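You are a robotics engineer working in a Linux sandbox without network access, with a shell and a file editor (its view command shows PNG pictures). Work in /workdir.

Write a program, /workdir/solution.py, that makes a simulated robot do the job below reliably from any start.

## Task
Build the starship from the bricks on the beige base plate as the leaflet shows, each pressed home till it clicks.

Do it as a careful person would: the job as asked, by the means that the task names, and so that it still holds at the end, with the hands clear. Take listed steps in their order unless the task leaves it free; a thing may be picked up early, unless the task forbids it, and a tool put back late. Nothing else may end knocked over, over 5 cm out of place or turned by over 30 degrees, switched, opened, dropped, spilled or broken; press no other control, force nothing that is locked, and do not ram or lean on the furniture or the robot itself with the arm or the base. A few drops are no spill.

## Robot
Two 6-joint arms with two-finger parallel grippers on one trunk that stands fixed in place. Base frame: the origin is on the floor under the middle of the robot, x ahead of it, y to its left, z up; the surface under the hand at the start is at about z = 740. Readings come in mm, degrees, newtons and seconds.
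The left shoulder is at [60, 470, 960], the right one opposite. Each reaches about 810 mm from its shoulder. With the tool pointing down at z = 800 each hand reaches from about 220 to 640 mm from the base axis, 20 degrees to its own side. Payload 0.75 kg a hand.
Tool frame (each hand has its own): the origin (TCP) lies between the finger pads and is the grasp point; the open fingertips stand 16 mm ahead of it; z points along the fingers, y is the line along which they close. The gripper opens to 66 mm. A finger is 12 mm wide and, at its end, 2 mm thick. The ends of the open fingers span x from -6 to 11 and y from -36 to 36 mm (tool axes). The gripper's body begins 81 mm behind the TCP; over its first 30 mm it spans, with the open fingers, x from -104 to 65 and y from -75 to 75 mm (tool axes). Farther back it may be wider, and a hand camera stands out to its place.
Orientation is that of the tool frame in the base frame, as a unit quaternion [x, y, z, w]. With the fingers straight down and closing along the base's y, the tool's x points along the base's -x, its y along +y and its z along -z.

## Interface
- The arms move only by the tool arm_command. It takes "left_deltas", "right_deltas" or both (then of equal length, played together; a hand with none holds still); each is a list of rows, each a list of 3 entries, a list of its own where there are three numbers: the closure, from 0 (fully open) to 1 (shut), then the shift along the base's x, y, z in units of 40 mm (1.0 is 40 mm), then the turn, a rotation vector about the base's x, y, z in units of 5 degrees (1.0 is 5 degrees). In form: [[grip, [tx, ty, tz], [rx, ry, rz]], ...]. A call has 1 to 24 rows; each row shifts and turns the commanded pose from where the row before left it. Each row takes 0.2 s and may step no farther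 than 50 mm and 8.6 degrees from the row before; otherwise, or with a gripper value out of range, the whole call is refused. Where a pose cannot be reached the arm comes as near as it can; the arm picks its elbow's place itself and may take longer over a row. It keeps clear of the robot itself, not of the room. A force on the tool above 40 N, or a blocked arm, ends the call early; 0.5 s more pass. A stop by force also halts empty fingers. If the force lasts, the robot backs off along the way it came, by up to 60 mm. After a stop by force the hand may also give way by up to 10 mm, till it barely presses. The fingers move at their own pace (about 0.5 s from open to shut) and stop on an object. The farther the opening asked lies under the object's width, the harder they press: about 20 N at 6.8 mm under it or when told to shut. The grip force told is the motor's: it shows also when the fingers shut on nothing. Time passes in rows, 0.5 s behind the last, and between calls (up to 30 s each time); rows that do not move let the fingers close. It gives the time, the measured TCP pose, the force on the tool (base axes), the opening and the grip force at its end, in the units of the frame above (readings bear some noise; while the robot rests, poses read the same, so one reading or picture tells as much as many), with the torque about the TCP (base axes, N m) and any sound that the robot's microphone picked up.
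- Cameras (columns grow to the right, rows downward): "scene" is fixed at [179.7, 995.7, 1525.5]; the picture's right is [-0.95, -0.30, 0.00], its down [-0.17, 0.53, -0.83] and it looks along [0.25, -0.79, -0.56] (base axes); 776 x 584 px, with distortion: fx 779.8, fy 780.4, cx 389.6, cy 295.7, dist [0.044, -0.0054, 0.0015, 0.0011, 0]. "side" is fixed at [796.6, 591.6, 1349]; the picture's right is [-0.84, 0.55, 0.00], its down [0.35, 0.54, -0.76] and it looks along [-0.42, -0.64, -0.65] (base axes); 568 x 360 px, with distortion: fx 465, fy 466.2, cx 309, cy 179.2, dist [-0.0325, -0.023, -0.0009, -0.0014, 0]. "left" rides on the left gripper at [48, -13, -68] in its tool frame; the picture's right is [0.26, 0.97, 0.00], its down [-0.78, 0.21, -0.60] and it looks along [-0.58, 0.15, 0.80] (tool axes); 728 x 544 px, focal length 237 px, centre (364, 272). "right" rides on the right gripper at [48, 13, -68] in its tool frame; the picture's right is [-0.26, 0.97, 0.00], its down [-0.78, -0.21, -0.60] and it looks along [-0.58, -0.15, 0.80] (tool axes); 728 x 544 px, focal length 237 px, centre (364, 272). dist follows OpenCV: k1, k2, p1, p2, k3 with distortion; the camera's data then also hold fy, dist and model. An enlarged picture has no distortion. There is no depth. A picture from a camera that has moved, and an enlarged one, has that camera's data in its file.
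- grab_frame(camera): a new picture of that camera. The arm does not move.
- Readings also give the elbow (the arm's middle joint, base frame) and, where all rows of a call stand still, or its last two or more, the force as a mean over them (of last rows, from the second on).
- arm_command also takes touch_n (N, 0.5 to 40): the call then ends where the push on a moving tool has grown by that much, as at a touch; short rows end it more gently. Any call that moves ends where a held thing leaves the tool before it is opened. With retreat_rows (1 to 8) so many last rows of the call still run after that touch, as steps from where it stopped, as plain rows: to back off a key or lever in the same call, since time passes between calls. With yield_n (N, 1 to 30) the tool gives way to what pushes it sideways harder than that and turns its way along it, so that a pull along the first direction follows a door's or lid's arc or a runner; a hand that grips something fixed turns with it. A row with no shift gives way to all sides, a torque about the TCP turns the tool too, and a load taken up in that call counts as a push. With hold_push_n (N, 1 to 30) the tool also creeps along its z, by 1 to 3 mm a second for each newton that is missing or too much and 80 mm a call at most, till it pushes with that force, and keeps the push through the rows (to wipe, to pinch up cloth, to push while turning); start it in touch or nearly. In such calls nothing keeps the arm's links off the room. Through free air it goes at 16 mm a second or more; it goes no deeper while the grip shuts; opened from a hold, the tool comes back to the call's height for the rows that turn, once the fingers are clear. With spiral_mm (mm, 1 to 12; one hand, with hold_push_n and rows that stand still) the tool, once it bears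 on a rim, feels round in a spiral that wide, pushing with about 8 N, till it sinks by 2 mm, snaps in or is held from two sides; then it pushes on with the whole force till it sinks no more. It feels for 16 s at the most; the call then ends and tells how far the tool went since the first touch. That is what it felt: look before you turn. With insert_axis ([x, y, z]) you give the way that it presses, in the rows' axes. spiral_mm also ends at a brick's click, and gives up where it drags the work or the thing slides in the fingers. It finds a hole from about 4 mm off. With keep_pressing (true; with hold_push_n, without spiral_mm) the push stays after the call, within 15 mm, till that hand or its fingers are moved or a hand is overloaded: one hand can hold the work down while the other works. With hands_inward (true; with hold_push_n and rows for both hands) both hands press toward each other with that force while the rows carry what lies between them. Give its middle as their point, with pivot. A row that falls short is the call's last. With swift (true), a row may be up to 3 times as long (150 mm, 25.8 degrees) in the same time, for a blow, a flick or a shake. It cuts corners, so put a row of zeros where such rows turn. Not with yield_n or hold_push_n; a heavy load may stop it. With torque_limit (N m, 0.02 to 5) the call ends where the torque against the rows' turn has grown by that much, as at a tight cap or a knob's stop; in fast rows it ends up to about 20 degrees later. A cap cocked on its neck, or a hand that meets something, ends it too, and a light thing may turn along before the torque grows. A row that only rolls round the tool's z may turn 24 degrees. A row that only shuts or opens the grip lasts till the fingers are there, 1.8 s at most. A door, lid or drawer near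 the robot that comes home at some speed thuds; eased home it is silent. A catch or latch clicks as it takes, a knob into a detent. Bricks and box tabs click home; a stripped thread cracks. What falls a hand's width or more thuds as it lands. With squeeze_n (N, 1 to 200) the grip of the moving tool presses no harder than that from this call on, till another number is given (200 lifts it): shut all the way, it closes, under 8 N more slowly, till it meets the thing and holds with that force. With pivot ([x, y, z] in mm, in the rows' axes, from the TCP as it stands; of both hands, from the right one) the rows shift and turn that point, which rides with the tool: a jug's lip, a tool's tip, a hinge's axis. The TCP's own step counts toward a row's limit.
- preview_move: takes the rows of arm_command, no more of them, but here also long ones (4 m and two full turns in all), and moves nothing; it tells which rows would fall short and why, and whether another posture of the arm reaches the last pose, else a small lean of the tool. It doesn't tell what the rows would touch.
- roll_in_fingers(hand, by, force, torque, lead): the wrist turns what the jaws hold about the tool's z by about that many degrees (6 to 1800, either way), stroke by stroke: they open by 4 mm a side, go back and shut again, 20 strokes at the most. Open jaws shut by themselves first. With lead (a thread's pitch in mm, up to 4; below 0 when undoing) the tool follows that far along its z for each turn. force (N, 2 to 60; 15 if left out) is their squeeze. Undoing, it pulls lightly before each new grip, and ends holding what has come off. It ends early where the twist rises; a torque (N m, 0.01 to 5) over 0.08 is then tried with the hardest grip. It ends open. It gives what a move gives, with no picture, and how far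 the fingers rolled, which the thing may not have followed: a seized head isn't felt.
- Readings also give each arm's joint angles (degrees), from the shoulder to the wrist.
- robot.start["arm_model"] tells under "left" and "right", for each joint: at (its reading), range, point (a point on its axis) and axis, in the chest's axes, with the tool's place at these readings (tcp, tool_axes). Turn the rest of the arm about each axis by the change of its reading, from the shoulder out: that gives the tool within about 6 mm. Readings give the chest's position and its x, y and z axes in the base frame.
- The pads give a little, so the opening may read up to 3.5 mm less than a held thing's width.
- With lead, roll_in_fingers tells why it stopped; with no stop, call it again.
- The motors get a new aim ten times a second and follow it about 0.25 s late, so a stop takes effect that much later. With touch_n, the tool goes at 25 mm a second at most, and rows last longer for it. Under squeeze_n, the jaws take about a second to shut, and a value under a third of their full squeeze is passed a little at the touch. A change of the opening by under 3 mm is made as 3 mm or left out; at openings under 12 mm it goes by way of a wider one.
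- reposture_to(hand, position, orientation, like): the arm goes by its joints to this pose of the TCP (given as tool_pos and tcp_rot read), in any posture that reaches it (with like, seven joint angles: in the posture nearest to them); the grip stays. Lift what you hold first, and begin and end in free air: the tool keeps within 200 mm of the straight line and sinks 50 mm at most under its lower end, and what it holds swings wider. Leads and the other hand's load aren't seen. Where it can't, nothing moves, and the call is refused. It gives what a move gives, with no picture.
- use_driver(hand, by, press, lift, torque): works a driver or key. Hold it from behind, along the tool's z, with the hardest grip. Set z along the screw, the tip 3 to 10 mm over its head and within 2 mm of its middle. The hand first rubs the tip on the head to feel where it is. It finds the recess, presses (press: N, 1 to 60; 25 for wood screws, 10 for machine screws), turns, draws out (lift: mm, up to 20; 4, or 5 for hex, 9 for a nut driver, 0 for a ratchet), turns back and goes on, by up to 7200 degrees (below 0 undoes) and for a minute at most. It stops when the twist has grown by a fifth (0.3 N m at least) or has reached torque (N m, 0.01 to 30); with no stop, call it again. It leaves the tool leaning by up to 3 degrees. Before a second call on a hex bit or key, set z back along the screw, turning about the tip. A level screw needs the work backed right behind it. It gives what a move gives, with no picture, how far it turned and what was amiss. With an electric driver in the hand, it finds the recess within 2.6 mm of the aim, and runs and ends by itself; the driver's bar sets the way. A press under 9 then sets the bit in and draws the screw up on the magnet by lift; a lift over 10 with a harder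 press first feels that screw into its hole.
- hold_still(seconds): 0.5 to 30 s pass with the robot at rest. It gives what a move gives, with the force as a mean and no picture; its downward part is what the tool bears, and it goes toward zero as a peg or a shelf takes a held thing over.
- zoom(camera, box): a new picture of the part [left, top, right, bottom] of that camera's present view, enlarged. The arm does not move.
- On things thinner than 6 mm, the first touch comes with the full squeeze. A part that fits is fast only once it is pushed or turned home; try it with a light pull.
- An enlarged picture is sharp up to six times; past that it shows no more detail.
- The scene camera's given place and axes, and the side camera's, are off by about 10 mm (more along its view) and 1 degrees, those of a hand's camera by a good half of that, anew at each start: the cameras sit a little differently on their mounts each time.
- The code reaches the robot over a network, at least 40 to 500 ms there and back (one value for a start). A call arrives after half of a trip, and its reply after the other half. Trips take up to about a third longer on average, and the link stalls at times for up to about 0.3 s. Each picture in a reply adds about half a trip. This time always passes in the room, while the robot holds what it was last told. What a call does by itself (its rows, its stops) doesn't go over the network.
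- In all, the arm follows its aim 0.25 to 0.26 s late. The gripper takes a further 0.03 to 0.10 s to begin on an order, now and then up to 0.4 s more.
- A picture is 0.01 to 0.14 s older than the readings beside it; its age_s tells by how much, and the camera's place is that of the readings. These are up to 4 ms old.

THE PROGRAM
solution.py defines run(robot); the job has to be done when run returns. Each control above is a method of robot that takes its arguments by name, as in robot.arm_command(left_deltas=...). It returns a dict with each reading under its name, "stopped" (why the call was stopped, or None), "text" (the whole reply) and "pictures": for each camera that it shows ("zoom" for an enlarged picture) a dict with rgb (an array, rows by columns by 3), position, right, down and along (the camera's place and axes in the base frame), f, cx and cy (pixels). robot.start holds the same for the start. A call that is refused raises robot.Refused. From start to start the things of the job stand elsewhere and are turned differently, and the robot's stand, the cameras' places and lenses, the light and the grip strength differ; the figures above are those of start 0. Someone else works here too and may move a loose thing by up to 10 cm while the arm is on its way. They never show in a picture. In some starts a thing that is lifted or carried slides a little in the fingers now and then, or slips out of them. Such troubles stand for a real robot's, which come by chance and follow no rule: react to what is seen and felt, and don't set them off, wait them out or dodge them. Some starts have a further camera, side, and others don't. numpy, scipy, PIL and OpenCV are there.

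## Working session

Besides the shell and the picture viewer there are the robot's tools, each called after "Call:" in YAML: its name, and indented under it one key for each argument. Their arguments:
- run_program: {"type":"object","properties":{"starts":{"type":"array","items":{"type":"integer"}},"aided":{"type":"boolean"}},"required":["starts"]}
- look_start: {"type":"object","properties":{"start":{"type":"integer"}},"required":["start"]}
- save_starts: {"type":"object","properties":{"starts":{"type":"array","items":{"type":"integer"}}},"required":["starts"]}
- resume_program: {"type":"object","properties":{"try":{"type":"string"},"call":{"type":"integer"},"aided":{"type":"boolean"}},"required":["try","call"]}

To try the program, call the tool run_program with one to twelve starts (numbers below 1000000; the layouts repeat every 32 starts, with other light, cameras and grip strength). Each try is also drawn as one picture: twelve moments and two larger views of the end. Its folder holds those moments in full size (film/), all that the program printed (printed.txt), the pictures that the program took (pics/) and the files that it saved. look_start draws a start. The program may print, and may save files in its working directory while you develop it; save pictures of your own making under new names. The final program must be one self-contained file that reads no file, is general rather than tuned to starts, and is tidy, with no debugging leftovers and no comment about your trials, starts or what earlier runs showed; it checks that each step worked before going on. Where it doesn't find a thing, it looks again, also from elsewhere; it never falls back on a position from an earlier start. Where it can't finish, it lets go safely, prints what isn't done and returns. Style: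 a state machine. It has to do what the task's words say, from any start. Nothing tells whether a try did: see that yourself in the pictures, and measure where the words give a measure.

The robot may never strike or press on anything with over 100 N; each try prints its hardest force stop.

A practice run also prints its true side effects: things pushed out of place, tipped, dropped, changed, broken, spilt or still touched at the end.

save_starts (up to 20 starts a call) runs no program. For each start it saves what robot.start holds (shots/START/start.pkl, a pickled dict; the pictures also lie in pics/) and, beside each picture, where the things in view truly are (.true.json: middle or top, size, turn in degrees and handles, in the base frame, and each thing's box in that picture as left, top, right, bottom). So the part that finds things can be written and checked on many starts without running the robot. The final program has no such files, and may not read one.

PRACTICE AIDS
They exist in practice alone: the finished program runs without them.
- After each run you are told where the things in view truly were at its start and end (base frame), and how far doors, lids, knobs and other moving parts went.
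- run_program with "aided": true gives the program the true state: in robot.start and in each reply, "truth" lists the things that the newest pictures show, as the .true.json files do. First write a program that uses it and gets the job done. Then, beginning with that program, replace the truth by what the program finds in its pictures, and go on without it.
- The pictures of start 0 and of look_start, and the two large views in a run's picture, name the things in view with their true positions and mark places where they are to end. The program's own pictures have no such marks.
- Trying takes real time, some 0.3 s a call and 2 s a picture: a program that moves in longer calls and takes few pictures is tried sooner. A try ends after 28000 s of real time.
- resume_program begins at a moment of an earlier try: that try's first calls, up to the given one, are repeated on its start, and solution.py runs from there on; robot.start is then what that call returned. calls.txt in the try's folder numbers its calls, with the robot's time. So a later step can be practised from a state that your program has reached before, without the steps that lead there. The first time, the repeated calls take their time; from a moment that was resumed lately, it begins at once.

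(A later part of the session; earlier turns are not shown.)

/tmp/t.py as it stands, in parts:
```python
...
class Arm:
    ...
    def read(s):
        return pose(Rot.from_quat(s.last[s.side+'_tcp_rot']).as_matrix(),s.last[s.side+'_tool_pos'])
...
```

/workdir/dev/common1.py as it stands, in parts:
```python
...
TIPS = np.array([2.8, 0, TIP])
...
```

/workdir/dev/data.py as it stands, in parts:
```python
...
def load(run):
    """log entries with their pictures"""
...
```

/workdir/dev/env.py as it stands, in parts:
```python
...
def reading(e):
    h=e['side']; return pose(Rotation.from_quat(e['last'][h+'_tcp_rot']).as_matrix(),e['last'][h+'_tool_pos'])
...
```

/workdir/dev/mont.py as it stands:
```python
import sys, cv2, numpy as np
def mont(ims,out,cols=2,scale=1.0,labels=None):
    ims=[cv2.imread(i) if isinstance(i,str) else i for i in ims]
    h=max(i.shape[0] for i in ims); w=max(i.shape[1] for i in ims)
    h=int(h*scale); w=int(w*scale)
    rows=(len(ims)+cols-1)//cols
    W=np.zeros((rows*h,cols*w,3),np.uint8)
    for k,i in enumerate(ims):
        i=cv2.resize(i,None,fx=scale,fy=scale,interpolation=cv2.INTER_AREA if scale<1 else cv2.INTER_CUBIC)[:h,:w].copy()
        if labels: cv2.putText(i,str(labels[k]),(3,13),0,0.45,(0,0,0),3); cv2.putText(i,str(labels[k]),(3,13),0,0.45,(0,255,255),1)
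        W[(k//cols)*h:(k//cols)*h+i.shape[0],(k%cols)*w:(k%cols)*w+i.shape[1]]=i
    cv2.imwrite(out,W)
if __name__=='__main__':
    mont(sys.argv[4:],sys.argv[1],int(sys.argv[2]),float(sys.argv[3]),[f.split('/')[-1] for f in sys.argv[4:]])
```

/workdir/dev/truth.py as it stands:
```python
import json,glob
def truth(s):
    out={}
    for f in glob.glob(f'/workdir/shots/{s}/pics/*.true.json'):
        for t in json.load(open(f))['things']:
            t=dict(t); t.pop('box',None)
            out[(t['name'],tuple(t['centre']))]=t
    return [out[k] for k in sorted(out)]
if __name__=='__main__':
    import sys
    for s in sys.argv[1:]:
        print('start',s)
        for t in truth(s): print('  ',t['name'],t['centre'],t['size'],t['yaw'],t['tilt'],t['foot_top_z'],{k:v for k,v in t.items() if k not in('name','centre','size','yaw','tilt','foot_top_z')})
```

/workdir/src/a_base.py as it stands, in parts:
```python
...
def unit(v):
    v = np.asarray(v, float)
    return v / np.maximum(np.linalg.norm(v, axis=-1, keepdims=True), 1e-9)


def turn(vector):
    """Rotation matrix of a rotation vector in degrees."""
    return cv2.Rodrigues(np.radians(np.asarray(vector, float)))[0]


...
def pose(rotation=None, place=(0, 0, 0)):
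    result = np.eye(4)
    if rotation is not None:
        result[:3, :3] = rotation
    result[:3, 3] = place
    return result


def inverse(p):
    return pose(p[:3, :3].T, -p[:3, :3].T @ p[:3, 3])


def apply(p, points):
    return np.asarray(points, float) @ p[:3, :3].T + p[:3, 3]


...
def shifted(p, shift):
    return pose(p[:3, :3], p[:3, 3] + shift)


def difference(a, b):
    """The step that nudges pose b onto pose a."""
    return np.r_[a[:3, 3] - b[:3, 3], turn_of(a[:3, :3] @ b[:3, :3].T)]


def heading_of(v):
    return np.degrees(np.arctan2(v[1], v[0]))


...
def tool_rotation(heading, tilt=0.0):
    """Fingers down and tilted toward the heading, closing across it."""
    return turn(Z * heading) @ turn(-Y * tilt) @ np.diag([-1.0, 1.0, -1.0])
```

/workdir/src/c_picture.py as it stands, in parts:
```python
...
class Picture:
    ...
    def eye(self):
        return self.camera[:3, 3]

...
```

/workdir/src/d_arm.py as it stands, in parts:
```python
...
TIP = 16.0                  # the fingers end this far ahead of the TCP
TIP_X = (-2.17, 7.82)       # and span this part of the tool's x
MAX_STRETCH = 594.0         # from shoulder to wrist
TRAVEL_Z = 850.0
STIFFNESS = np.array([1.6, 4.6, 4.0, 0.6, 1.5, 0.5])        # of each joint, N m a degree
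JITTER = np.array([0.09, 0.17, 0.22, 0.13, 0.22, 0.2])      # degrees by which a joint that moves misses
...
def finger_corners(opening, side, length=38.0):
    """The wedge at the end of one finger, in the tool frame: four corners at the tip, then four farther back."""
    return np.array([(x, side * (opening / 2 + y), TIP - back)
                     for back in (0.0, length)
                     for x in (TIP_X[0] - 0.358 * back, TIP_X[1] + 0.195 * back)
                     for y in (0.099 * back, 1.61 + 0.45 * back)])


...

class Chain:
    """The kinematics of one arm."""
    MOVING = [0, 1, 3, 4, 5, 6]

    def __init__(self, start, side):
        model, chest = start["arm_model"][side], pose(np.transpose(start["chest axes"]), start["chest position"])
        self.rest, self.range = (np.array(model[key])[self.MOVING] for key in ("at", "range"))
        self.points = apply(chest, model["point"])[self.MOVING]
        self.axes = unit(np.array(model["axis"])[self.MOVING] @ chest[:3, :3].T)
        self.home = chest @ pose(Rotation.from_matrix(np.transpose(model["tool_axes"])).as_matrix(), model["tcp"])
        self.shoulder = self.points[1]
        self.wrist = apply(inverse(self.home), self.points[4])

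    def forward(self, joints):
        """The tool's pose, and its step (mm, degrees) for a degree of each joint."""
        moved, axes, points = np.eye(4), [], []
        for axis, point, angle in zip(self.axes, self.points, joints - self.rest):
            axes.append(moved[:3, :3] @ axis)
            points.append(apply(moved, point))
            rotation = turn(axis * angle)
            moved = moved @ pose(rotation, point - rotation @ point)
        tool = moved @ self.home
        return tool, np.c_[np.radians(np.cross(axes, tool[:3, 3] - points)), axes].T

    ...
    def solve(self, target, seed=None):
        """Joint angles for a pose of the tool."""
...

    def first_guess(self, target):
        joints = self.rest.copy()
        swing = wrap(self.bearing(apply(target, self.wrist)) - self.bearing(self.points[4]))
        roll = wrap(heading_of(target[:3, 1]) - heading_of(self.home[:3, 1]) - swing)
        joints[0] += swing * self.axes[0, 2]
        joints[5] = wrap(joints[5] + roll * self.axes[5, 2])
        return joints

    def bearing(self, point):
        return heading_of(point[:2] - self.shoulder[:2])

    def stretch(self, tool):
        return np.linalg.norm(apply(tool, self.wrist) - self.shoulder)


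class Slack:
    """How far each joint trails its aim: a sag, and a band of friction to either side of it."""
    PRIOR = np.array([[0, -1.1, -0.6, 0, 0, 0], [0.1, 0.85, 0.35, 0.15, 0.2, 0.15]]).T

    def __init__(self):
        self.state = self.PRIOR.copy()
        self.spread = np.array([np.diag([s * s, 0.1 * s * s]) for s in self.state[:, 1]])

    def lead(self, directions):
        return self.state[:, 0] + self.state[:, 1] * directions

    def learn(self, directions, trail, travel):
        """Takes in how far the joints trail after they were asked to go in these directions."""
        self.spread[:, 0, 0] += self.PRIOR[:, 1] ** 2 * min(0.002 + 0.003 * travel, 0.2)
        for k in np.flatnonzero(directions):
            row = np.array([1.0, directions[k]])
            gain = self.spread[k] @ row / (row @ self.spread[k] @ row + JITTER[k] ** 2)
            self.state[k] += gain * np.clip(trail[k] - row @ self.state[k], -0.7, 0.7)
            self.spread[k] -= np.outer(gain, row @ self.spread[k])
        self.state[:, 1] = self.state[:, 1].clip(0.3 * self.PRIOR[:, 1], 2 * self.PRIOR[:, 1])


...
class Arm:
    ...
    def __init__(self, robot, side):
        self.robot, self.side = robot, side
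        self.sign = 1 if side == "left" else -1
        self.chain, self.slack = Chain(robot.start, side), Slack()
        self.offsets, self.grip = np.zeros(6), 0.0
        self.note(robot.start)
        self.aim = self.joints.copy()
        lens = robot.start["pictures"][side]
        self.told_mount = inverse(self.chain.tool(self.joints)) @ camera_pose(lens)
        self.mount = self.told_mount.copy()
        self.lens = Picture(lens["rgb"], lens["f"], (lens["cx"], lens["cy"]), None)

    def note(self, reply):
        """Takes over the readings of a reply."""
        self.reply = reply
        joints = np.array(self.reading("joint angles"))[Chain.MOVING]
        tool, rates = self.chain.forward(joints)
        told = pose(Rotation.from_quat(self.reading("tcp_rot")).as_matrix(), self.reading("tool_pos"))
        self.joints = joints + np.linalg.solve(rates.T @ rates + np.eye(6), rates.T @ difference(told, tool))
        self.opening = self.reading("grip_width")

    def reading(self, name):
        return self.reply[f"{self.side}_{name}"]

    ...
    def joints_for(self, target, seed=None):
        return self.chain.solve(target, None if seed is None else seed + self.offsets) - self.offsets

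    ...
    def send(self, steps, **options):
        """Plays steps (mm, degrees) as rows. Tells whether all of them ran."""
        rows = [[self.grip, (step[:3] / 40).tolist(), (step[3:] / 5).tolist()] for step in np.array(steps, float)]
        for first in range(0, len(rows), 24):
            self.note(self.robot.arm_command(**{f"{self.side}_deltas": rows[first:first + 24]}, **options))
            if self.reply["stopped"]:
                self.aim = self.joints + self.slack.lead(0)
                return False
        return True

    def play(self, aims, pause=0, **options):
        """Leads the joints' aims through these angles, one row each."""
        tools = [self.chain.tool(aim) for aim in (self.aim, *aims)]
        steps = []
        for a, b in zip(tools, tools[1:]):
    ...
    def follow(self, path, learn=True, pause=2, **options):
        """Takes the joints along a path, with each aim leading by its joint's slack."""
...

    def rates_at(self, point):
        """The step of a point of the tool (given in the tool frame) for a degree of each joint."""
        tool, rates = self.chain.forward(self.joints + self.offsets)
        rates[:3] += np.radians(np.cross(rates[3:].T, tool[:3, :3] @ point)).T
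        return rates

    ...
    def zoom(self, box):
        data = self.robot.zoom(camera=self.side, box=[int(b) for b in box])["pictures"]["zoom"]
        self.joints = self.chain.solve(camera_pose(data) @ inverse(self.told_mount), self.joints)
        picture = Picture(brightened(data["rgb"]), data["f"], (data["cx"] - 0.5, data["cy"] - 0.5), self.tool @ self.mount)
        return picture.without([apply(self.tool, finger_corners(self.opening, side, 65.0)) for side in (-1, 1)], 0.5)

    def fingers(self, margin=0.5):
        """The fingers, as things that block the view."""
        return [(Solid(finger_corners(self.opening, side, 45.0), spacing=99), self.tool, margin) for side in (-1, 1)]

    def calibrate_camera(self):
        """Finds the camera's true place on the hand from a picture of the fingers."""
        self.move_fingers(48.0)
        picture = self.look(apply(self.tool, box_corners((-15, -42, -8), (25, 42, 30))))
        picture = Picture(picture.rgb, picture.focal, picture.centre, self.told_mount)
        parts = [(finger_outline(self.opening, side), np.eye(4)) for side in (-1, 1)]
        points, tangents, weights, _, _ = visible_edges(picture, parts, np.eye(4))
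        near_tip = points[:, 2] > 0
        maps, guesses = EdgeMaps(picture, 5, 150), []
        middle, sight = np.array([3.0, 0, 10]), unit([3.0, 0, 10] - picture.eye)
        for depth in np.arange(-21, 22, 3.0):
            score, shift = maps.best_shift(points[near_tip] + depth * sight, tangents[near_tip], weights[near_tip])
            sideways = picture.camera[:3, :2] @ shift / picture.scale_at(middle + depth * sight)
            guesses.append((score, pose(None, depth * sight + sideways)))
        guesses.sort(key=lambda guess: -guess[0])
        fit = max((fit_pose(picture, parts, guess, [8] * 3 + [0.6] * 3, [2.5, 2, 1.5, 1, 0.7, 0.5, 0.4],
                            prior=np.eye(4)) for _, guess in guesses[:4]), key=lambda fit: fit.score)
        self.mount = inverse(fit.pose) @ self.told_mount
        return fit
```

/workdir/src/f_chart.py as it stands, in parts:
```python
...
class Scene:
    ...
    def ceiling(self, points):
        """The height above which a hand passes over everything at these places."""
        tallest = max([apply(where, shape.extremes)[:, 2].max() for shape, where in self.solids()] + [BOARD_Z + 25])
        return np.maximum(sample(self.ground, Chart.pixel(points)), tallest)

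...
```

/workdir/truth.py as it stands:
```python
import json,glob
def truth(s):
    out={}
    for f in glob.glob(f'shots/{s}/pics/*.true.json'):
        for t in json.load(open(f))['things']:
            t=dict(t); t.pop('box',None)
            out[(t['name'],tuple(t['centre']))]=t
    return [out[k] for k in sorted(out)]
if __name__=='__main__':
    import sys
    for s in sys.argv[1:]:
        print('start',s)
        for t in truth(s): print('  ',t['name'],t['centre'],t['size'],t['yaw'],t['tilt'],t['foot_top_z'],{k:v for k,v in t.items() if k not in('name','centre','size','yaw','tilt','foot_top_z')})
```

View /workdir/start0/pics/000_scene.png

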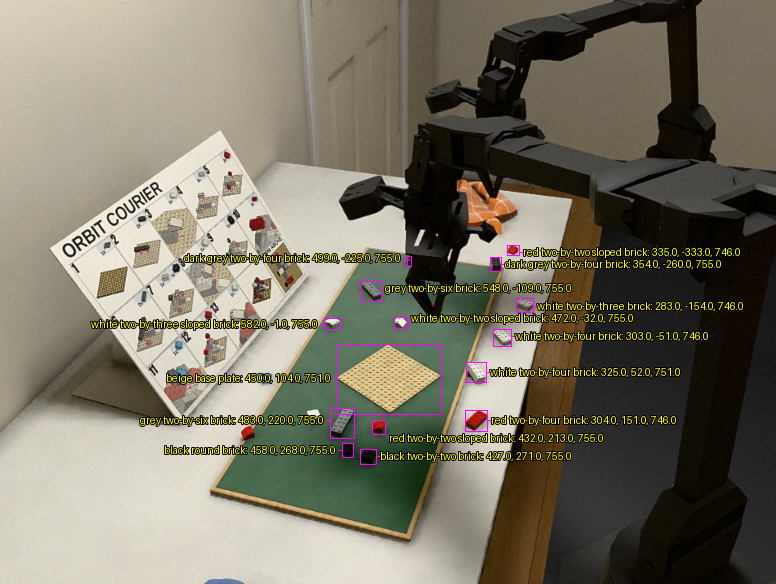

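```bash
cd /workdir; ls runs | tr '\n' ' '; echo; grep -h "finger" runs/02[01]_*/log.txt | awk '{print $4}' | sort | uniq -c | tr '\n' ' '; echo; grep -h "reply" runs/0*/log.txt | sed 's/^\[[0-9]*\]//' | sed 's/[0-9.]\+/N/g' | sort | uniq -c | sort -rn | head; grep -h -B1 -E "push" runs/020_*/log.txt | sed -E 's/hand.*off/off/' | cut -c1-130 | head -90
```

```text
003_start6 004_start6 005_start12 005_start6 005_start7 006_start0 006_start1 006_start11 006_start13 006_start15 006_start17 006_start18 006_start2 006_start21 006_start26 006_start31 006_start9 007_start13 007_start6 007_start7 008_start0 008_start13 008_start6 009_start0 009_start10 009_start7 010_start0 011_start0 011_start13 011_start6 012_start0 012_start6 012_start7 013_start6 014_start13 014_start6 015_start0 015_start13 015_start6 016_start0 016_start6 016_start7 017_start0 017_start6 018_start0 018_start6 019_start6 020_start0 020_start6 021_start1 021_start11 021_start12 021_start13 021_start17 021_start18 021_start2 021_start21 021_start26 021_start9 
      1 0.88       3 0.91       7 0.92       5 0.93       3 0.94       2 0.95       3 0.97 
     24     reply {'stops so far': 'N, the hardest at N N'}
     12     reply {'heard': 'click'}
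      4     reply {'stopped': 'stopped in row N (right hand): the force on the tool passed its limit at N N (the readings are from after the stop); the commanded pose is now the measured one', 'stops so far': 'N, the hardest at N N', 'stopped in row N (right hand)': 'the force on the tool passed its limit at N N (the readings are from after the stop); the commanded pose is now the measured one'}
      2     reply {'the left tool went since the first touch': [N, -N, -N]}
      1     reply {'the right tool went since the first touch': [N, N, -N]}
      1     reply {'the right tool went since the first touch': [N, -N, -N]}
      1     reply {'the right tool went since the first touch': [-N, -N, -N]}
      1     reply {'stopped': 'stopped in row N (left hand): the force on the tool passed its limit at N N (the readings are from after the stop); the commanded pose is now the measured one', 'heard': 'click', 'stops so far': 'N, the hardest at N N', 'stopped in row N (left hand)': 'the force on the tool passed its limit at N N (the readings are from after the stop); the commanded pose is now the measured one'}
      1     reply {'stopped': "stopped in row N (right hand): the force on the tool changed by as much as was asked; the commanded pose now lies on the row's line, as far along as the tool got", 'stopped in row N (right hand)': "the force on the tool changed by as much as was asked; the commanded pose now lies on the row's line, as far along as the tool got"}
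[69]   rub    0.84 0.85 slip 0.1 off [0.06 0.01 1.15] rot [-0.1  0.9  0.1] Fz 5.1
[71]   push12 0.82 0.86 slip 0.0 off [0.03 0.01 1.14] rot [0.  1.1 0.1] Fz 13.9
[73]   push18 0.84 0.85 slip 0.0 off [0.04 0.   1.04] rot [-0.1  1.   0. ] Fz 21.1
[75]   push24 0.84 0.84 slip 0.1 off [0.04 0.   0.91] rot [-0.3  0.9 -0. ] Fz 26.1
[76]    reply {'heard': 'click'}
[77]   push30 0.84 0.84 slip 0.2 off [ 0.06  0.03 -0.13] rot [-0.1  0.2  0. ] Fz 29.6
--
[100]   rub    0.73 0.77 slip 0.4 off [ 0.08 -0.13  0.56] rot [-0.4 -0.6 -0.1] Fz 8.6
[102]   push12 0.67 0.77 slip 0.5 off [0.67 0.09 0.36] rot [-0.4 -4.3  0. ] Fz 11.1
[103]    reply {'heard': 'click'}
[104]   push18 0.65 0.77 slip 1.2 off [ 0.93  0.25 -0.3 ] rot [-0.4 -3.4 -0.2] Fz 18.4
--
[126]   rub    0.72 0.82 slip 0.1 off [-0.07  0.22 -0.32] rot [-0.3 -0.8  0.4] Fz 1.7
[128]   push12 0.74 0.82 slip 0.1 off [-0.09  0.23 -0.4 ] rot [-0.2 -0.7  0.3] Fz 12.0
[130]   push18 0.72 0.82 slip 0.0 off [-0.08  0.23 -0.4 ] rot [-0.2 -0.8  0.2] Fz 15.1
[131]    reply {'heard': 'click'}
[132]   push24 0.71 0.82 slip 0.5 off [-0.07  0.24 -0.54] rot [ 0.3 -0.3  0.2] Fz 20.2
--
[175]   rub    0.68 0.71 slip 0.3 off [-0.48  0.39  0.06] rot [-0.4  0.6  0.8] Fz 3.6
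[177]   push12 0.66 0.71 slip 0.0 off [-0.54  0.38  0.03] rot [-0.4  0.7  0.7] Fz 11.6
[178]    reply {'heard': 'click'}
[179]   push18 0.66 0.69 slip 0.9 off [-0.52  0.4  -1.06] rot [-0.5  0.6  0.4] Fz 16.1
--
[154]   rub    0.79 0.78 slip 0.0 off [ 0.09 -0.05  0.94] rot [0.3 0.3 0.1] Fz 4.0
[156]   push12 0.79 0.78 slip 0.0 off [ 0.1  -0.01  1.01] rot [0.4 0.3 0.1] Fz 12.1
[158]   push18 0.80 0.78 slip 0.0 off [ 0.1  -0.01  1.  ] rot [0.4 0.3 0.1] Fz 17.0
[160]   push24 0.78 0.78 slip 0.0 off [ 0.09 -0.02  0.9 ] rot [0.5 0.2 0. ] Fz 23.5
[161]    reply {'heard': 'click'}
[162]   push30 0.79 0.79 slip 0.2 off [ 0.09 -0.04 -0.1 ] rot [0.3 0.3 0.1] Fz 29.4
--
[184]   rub    0.82 0.81 slip 0.1 off [ 0.07 -0.09  1.03] rot [0.3 0.1 0.2] Fz 4.9
[186]   push12 0.83 0.80 slip 0.0 off [ 0.06 -0.09  0.91] rot [0.4 0.1 0.1] Fz 7.6
[188]   push18 0.82 0.80 slip 0.1 off [ 0.12 -0.09  0.81] rot [0.9 0.1 0.4] Fz 18.2
[190]   push24 0.82 0.81 slip 0.0 off [ 0.06 -0.09  0.73] rot [0.5 0.1 0.1] Fz 19.7
[191]    reply {'heard': 'click'}
[192]   push30 0.81 0.81 slip 0.2 off [ 0.05 -0.11 -0.27] rot [0.6 0.5 0. ] Fz 27.4
```

```bash
cd /workdir/dev; python3 -c "
from truth import truth
for s in range(32):
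    L=[(t['name'].replace(' brick','').replace('two-by-',''),t['tilt'],[round(c) for c in t['centre']]) for t in truth(s) if t['tilt']>5]
    if L: print(s,L)
"; grep -h "^\[.*view\|plate" ../runs/021_start1/log.txt | cut -c1-200
```

```text
0 [('white four', 19, [325, 52, 751])]
1 [('white two sloped', 90, [325, 59, 748])]
2 [('dark grey four', 26, [665, 140, 752])]
4 [('dark grey four', 24, [344, -103, 752])]
9 [('red two sloped', 140, [338, -248, 743])]
11 [('white four', 25, [417, -417, 752]), ('white three sloped', 90, [375, -304, 752])]
12 [('dark grey four', 25, [333, -401, 751]), ('red two sloped', 140, [373, -423, 743])]
13 [('dark grey four', 180, [636, 65, 746]), ('grey six', 180, [303, -119, 746])]
15 [('grey six', 21, [333, 53, 753]), ('white four', 180, [306, -3, 746]), ('white four', 25, [332, -298, 752])]
17 [('grey six', 16, [480, -441, 752])]
18 [('white four', 90, [373, 27, 748])]
19 [('red four', 18, [565, 292, 751])]
21 [('black round', 180, [306, -75, 746])]
22 [('white four', 90, [320, -160, 748])]
26 [('grey six', 22, [388, -274, 753]), ('white four', 24, [538, -279, 752]), ('white two sloped', 90, [634, 256, 748])]
27 [('dark grey four', 21, [617, -64, 752])]
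28 [('white four', 28, [382, -223, 752])]
31 [('white two sloped', 36, [329, 74, 749])]
[12] view 0.72 0.91 [-2.46  2.61  2.22 -0.03  0.2  -0.64] mis [0.02] [-0.    0.25 -0.02 -0.17 -0.34 -0.01] t 1.6 0.1
[15] view 0.71 0.81 [-1.37  0.89 -2.48  0.1  -1.22  0.2 ] mis [2.3  1.57] [0.01 0.01 0.19 0.31 0.1  1.24] t 0.5 0.1
[18] view 0.77 0.83 [-2.45  0.52 -0.7  -0.89 -0.31 -0.26] mis [3.16 1.48 1.47] [-0.07  0.42 -0.7   0.36  0.96 -0.47] t 0.4 0.1
[21] view 0.84 0.95 [ 0.67  0.86  0.46 -0.55  0.31 -0.08] mis [3.16 1.92 1.18 0.83] [-0.07  0.41 -0.69  0.29  1.03 -1.25] t 0.8 0.1
[24] view 0.73 0.98 [-0.68  0.05 -0.3   0.25 -0.06 -0.03] mis [3.22 1.85 1.08 1.02 0.86] [-0.07  0.36 -0.61  0.33  0.99 -1.3 ] t 0.3 0.1
[31] view 0.69 0.87 [12.19 -6.77 -1.15  2.61  7.18  0.86] mis [3.16 1.81 1.16 1.25 0.88 0.53] [ 3.03  1.18 -1.23 -7.47 -1.79  3.58] t 1.5 0.5
[34] view 0.74 0.79 [-2.03  0.53 -0.73  0.   -0.    0.17] mis [3.13 1.77 1.21 1.42 0.9  1.27 0.99] [ 2.82  1.43 -1.78 -7.33 -1.52  3.18] t 0.5 0.3
[37] view 0.79 0.98 [ 1.15 -2.22 -1.13  0.21 -0.29  0.08] mis [3.17 1.81 1.16 1.22 0.88 1.29 1.64 1.05] [ 3.03  0.69 -0.51 -7.37 -1.84  3.99] t 0.3 0.1
[40] view 0.82 0.92 [-0.49  0.5  -0.19 -0.09 -0.05 -0.03] mis [3.18 1.82 1.14 1.16 0.88 1.41 1.54 1.17 0.45] [ 2.99  0.67 -0.48 -7.32 -1.86  4.  ] t 0.3 0.1
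[43] view 0.74 0.97 [-0.66 -0.64  0.07 -0.24  0.27  0.07] mis [3.18 1.82 1.14 1.16 0.88 1.49 1.46 1.25 0.43 1.17] [ 3.    0.62 -0.37 -7.34 -1.97  4.04] t 0.3 0.1
[44] plate [451.76  19.19 752.2 ] 88.43402984224961 [451.0, 19.0, 751.0] 87.0
```

```bash
cd /workdir; python3 - <<'EOF'
import re
p='src/d_arm.py'; s=open(p).read()
s=s.replace('''MAX_STRETCH = 594.0         # from shoulder to wrist
TRAVEL_Z = 850.0
''','''TIPS = np.array([sum(TIP_X) / 2, 0, TIP])
MAX_STRETCH = 590.0         # from shoulder to wrist
''')
s=s.replace('''class Chain:
    """The kinematics of one arm."""''','''def hand_points():
    """Points on the underside of the shut hand, in the tool frame, and which way each moves as it opens."""
    rows = []
    for side, back in itertools.product((-1, 1), (0, 2, 4, 6.5, 9, 12, 16, 21, 27, 34, 42, 52, 65, 80)):
        corners = finger_corners(0.0, side, back)[4:]
        rows += [(*point, side) for point in np.linspace(corners[:2], corners[2:], 5).reshape(-1, 3)]
    body = itertools.product(np.linspace(-104, 65, 7), np.linspace(-75, 75, 7), [-81])
    camera = itertools.product([66], np.linspace(-38, 38, 7), [-55])
    spur = itertools.product([-135], np.linspace(-30, 30, 5), [-100, -140])
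    rows += [(*point, 0) for point in (*body, *camera, *spur)]
    return np.array(rows)[:, :3], np.array(rows)[:, 3]


HAND, HAND_OPENS = hand_points()


def excess(value, free, limit):
    """A cost that is 0 up to 'free', grows to 1 at the limit, and is endless beyond it."""
    share = np.maximum((value - free) / (limit - free), 0)
    return np.where(share > 1, np.inf, share ** 2)


class Dropped(Exception):
    """The fingers have lost what they held."""


class Chain:
    """The kinematics of one arm."""''')
old=s[s.index("        self.wrist = apply(inverse(self.home), self.points[4])\n"):s.index("    def forward(self, joints):")]
s=s.replace(old,'''        self.wrist = apply(inverse(self.home), self.points[4])
        self.upper, self.fore = np.linalg.norm(self.points[[2, 4]] - self.points[[1, 2]], axis=1)
        self.home_bends = self.bends(self.home)[0]
        self.senses = np.sign([self.bends(self.tool(self.rest + step))[0] - self.home_bends for step in np.eye(6)]).diagonal()

''')
old=s[s.index("    def first_guess(self, target):"):s.index("class Slack:")]
s=s.replace(old,'''    def first_guess(self, target):
        return self.rest + self.senses * (self.bends(target)[0] - self.home_bends)

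    def bends(self, tools):
        """For poses of the tool: the six angles of the arm's posture, and the distance from shoulder to wrist."""
        reach = tools[..., :3, :3] @ self.wrist + tools[..., :3, 3] - self.shoulder
        stretch, out, left = np.linalg.norm(reach, axis=-1), unit(reach), unit(np.cross(Z, reach))
        at_shoulder, at_wrist = (np.arccos(((a * a + stretch ** 2 - b * b) / (2 * a * stretch)).clip(-1, 0.99))
                                 for a, b in ((self.upper, self.fore), (self.fore, self.upper)))
        forearm = np.cos(at_wrist)[..., None] * out - np.sin(at_wrist)[..., None] * np.cross(out, left)
        hinge = unit(np.cross(forearm, tools[..., :3, 2]))
        angles = (np.arctan2(out[..., 1], out[..., 0]), np.arcsin(out[..., 2]) + at_shoulder, at_shoulder + at_wrist,
                  np.arctan2(dot(hinge, np.cross(forearm, left)), dot(hinge, left)),
                  np.arccos(dot(forearm, tools[..., :3, 2]).clip(-1, 1)),
                  np.arctan2(dot(hinge, tools[..., :3, 0]), dot(hinge, tools[..., :3, 1])))
        return np.degrees(np.stack(angles, -1)), stretch

    def strain(self, tools):
        """For poses of the tool: how awkward each is for the arm; endless where it is out of reach."""
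        angles, stretch = self.bends(tools)
        twist, bend, roll = np.abs(np.moveaxis(angles[..., 3:], -1, 0))
        return (2.5 * excess(stretch, 550, MAX_STRETCH) + 4 * excess(-stretch, -330, -190) + 4 * excess(twist, 25, 105)
                + 4 * excess(-bend, -35, -15) + 4 * excess(bend, 100, 118) + 3 * excess(roll, 30, 150))

    def bearing(self, point):
        return heading_of(point[:2] - self.shoulder[:2])


''')
s=s.replace('''        self.offsets, self.grip = np.zeros(6), 0.0
''','''        self.offsets, self.grip, self.clicks, self.loaded = np.zeros(6), 0.0, 0, False
''')
s=s.replace('''        self.opening = self.reading("grip_width")

''','''        self.opening = self.reading("grip_width")
        self.clicks += "click" in str(reply.get("heard"))

''')
s=s.replace('''            if self.reply["stopped"]:
                self.aim = self.joints + self.slack.lead(0)
                return False
        return True
''','''            if self.reply["stopped"]:
                self.aim = self.joints + self.slack.lead(0)
            if self.loaded and self.opening < 5:
                self.loaded = False
                raise Dropped
            if self.reply["stopped"]:
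                return False
        return True
''')
s=s.replace('''    def rates_at(self, point):''','''    def travel(self, target, ceiling, load=(), clearance=20.0):
        """Goes to the target up and over what lies between; ceiling gives the height of that at some places."""
        start, last = self.tool, self.joints_for(target)
        step = difference(target, start)
        count = int(max(np.linalg.norm(step[:3]) / (28 if self.loaded else 40), np.abs(last - self.joints).max() / 7)) + 2
        points, path = np.vstack([HAND, *load]), []
        heights = np.linspace(*(apply(end, TIPS)[2] for end in (start, target)), count + 1)
        for joints, height in zip(np.linspace(self.joints, last, count + 1), heights):
            tool = self.chain.tool(joints + self.offsets)
            at = apply(tool, points)
            lift = max(height - apply(tool, TIPS)[2], (ceiling(at) + clearance - at[:, 2]).max())
            path.append(self.joints_for(shifted(tool, Z * lift), joints))
        return self.follow(np.array([path[0], *path, path[-1], last]))

    def rates_at(self, point):''')
s=s.replace('''        self.mount = inverse(fit.pose) @ self.told_mount
        return fit''','''        if fit.share > 0.7:
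            self.mount = inverse(fit.pose) @ self.told_mount
        return fit.share > 0.7''')
s=s.replace('''"""Finds the camera's true place on the hand from a picture of the fingers."""''','''"""Finds the camera's true place on the hand from a picture of the fingers. Tells whether it did."""''')
s=s.replace('''        data = self.robot.zoom(camera=self.side, box=[int(b) for b in box])["pictures"]["zoom"]
''','''        reply = self.robot.zoom(camera=self.side, box=[int(b) for b in box])
        data = reply["pictures"]["zoom"]
        self.clicks += "click" in str(reply.get("heard"))
''')
open(p,'w').write(s)
p='src/a_base.py'; s=open(p).read()
s=s.replace('''def turn(vector):''','''def dot(a, b):
    return (a * b).sum(-1)


def turn(vector):''')
open(p,'w').write(s)
EOF
cat > dev/k1.py <<'EOF'
from env import *
st=pickle.load(open('/workdir/shots/0/start.pkl','rb'))
rng=np.random.default_rng(0)
for side in ('left','right'):
    c=Chain(st,side); print(c.senses,c.home_bends,c.rest,c.upper,c.fore,c.wrist,c.range.T)
    worst=0;n=0;J=[]
    for k in range(3000):
        T=pose(turn(rng.normal(0,8,3))@tool_rotation(rng.uniform(-180,180),rng.uniform(-35,50)),(rng.uniform(260,700),rng.uniform(-600,600),rng.choice([760,800,1000])))
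        if np.isfinite(c.strain(T)):
            g=c.first_guess(T); j=c.solve(T); n+=1; J.append(j)
            worst=max(worst,np.abs(g-j).max()); assert np.abs(difference(c.tool(j),T)).max()<0.01
    print(n,worst,np.min(J,0),np.max(J,0))
EOF
cd dev; python3 k1.py
```

```text
[-1. -1.  1. -1.  1. -1.] [-40.22  72.46  82.25  -0.    81.08 -40.08] [40.22  6.31 93.48  0.03 81.11 40.03] 305.82179451438725 299.97383219207643 [  -0.1    -0.06 -199.72] [[-175. -104.    2. -175. -105. -175.]
 [ 175.   70.  178.  175.  126.  175.]]
867 0.17204620890123845 [ -51.69  -44.86   38.1  -100.39   15.17 -149.95] [ 79.82  72.35 149.99 102.59 115.93 149.85]
[ 1. -1.  1.  1.  1.  1.] [53.02 57.41 59.65  0.1  88.71 52.72] [53.02 21.36 70.89  0.13 88.73 52.68] 305.8572542870285 299.92889157265256 [  -0.04   -0.03 -199.73] [[-175. -104.    2. -175. -105. -175.]
 [ 175.   70.  178.  175.  126.  175.]]
886 0.21532167160976207 [ -42.56  -51.01   37.63 -104.98   15.13 -150.05] [ 84.58  71.55 154.13 102.69 117.95 149.69]
```

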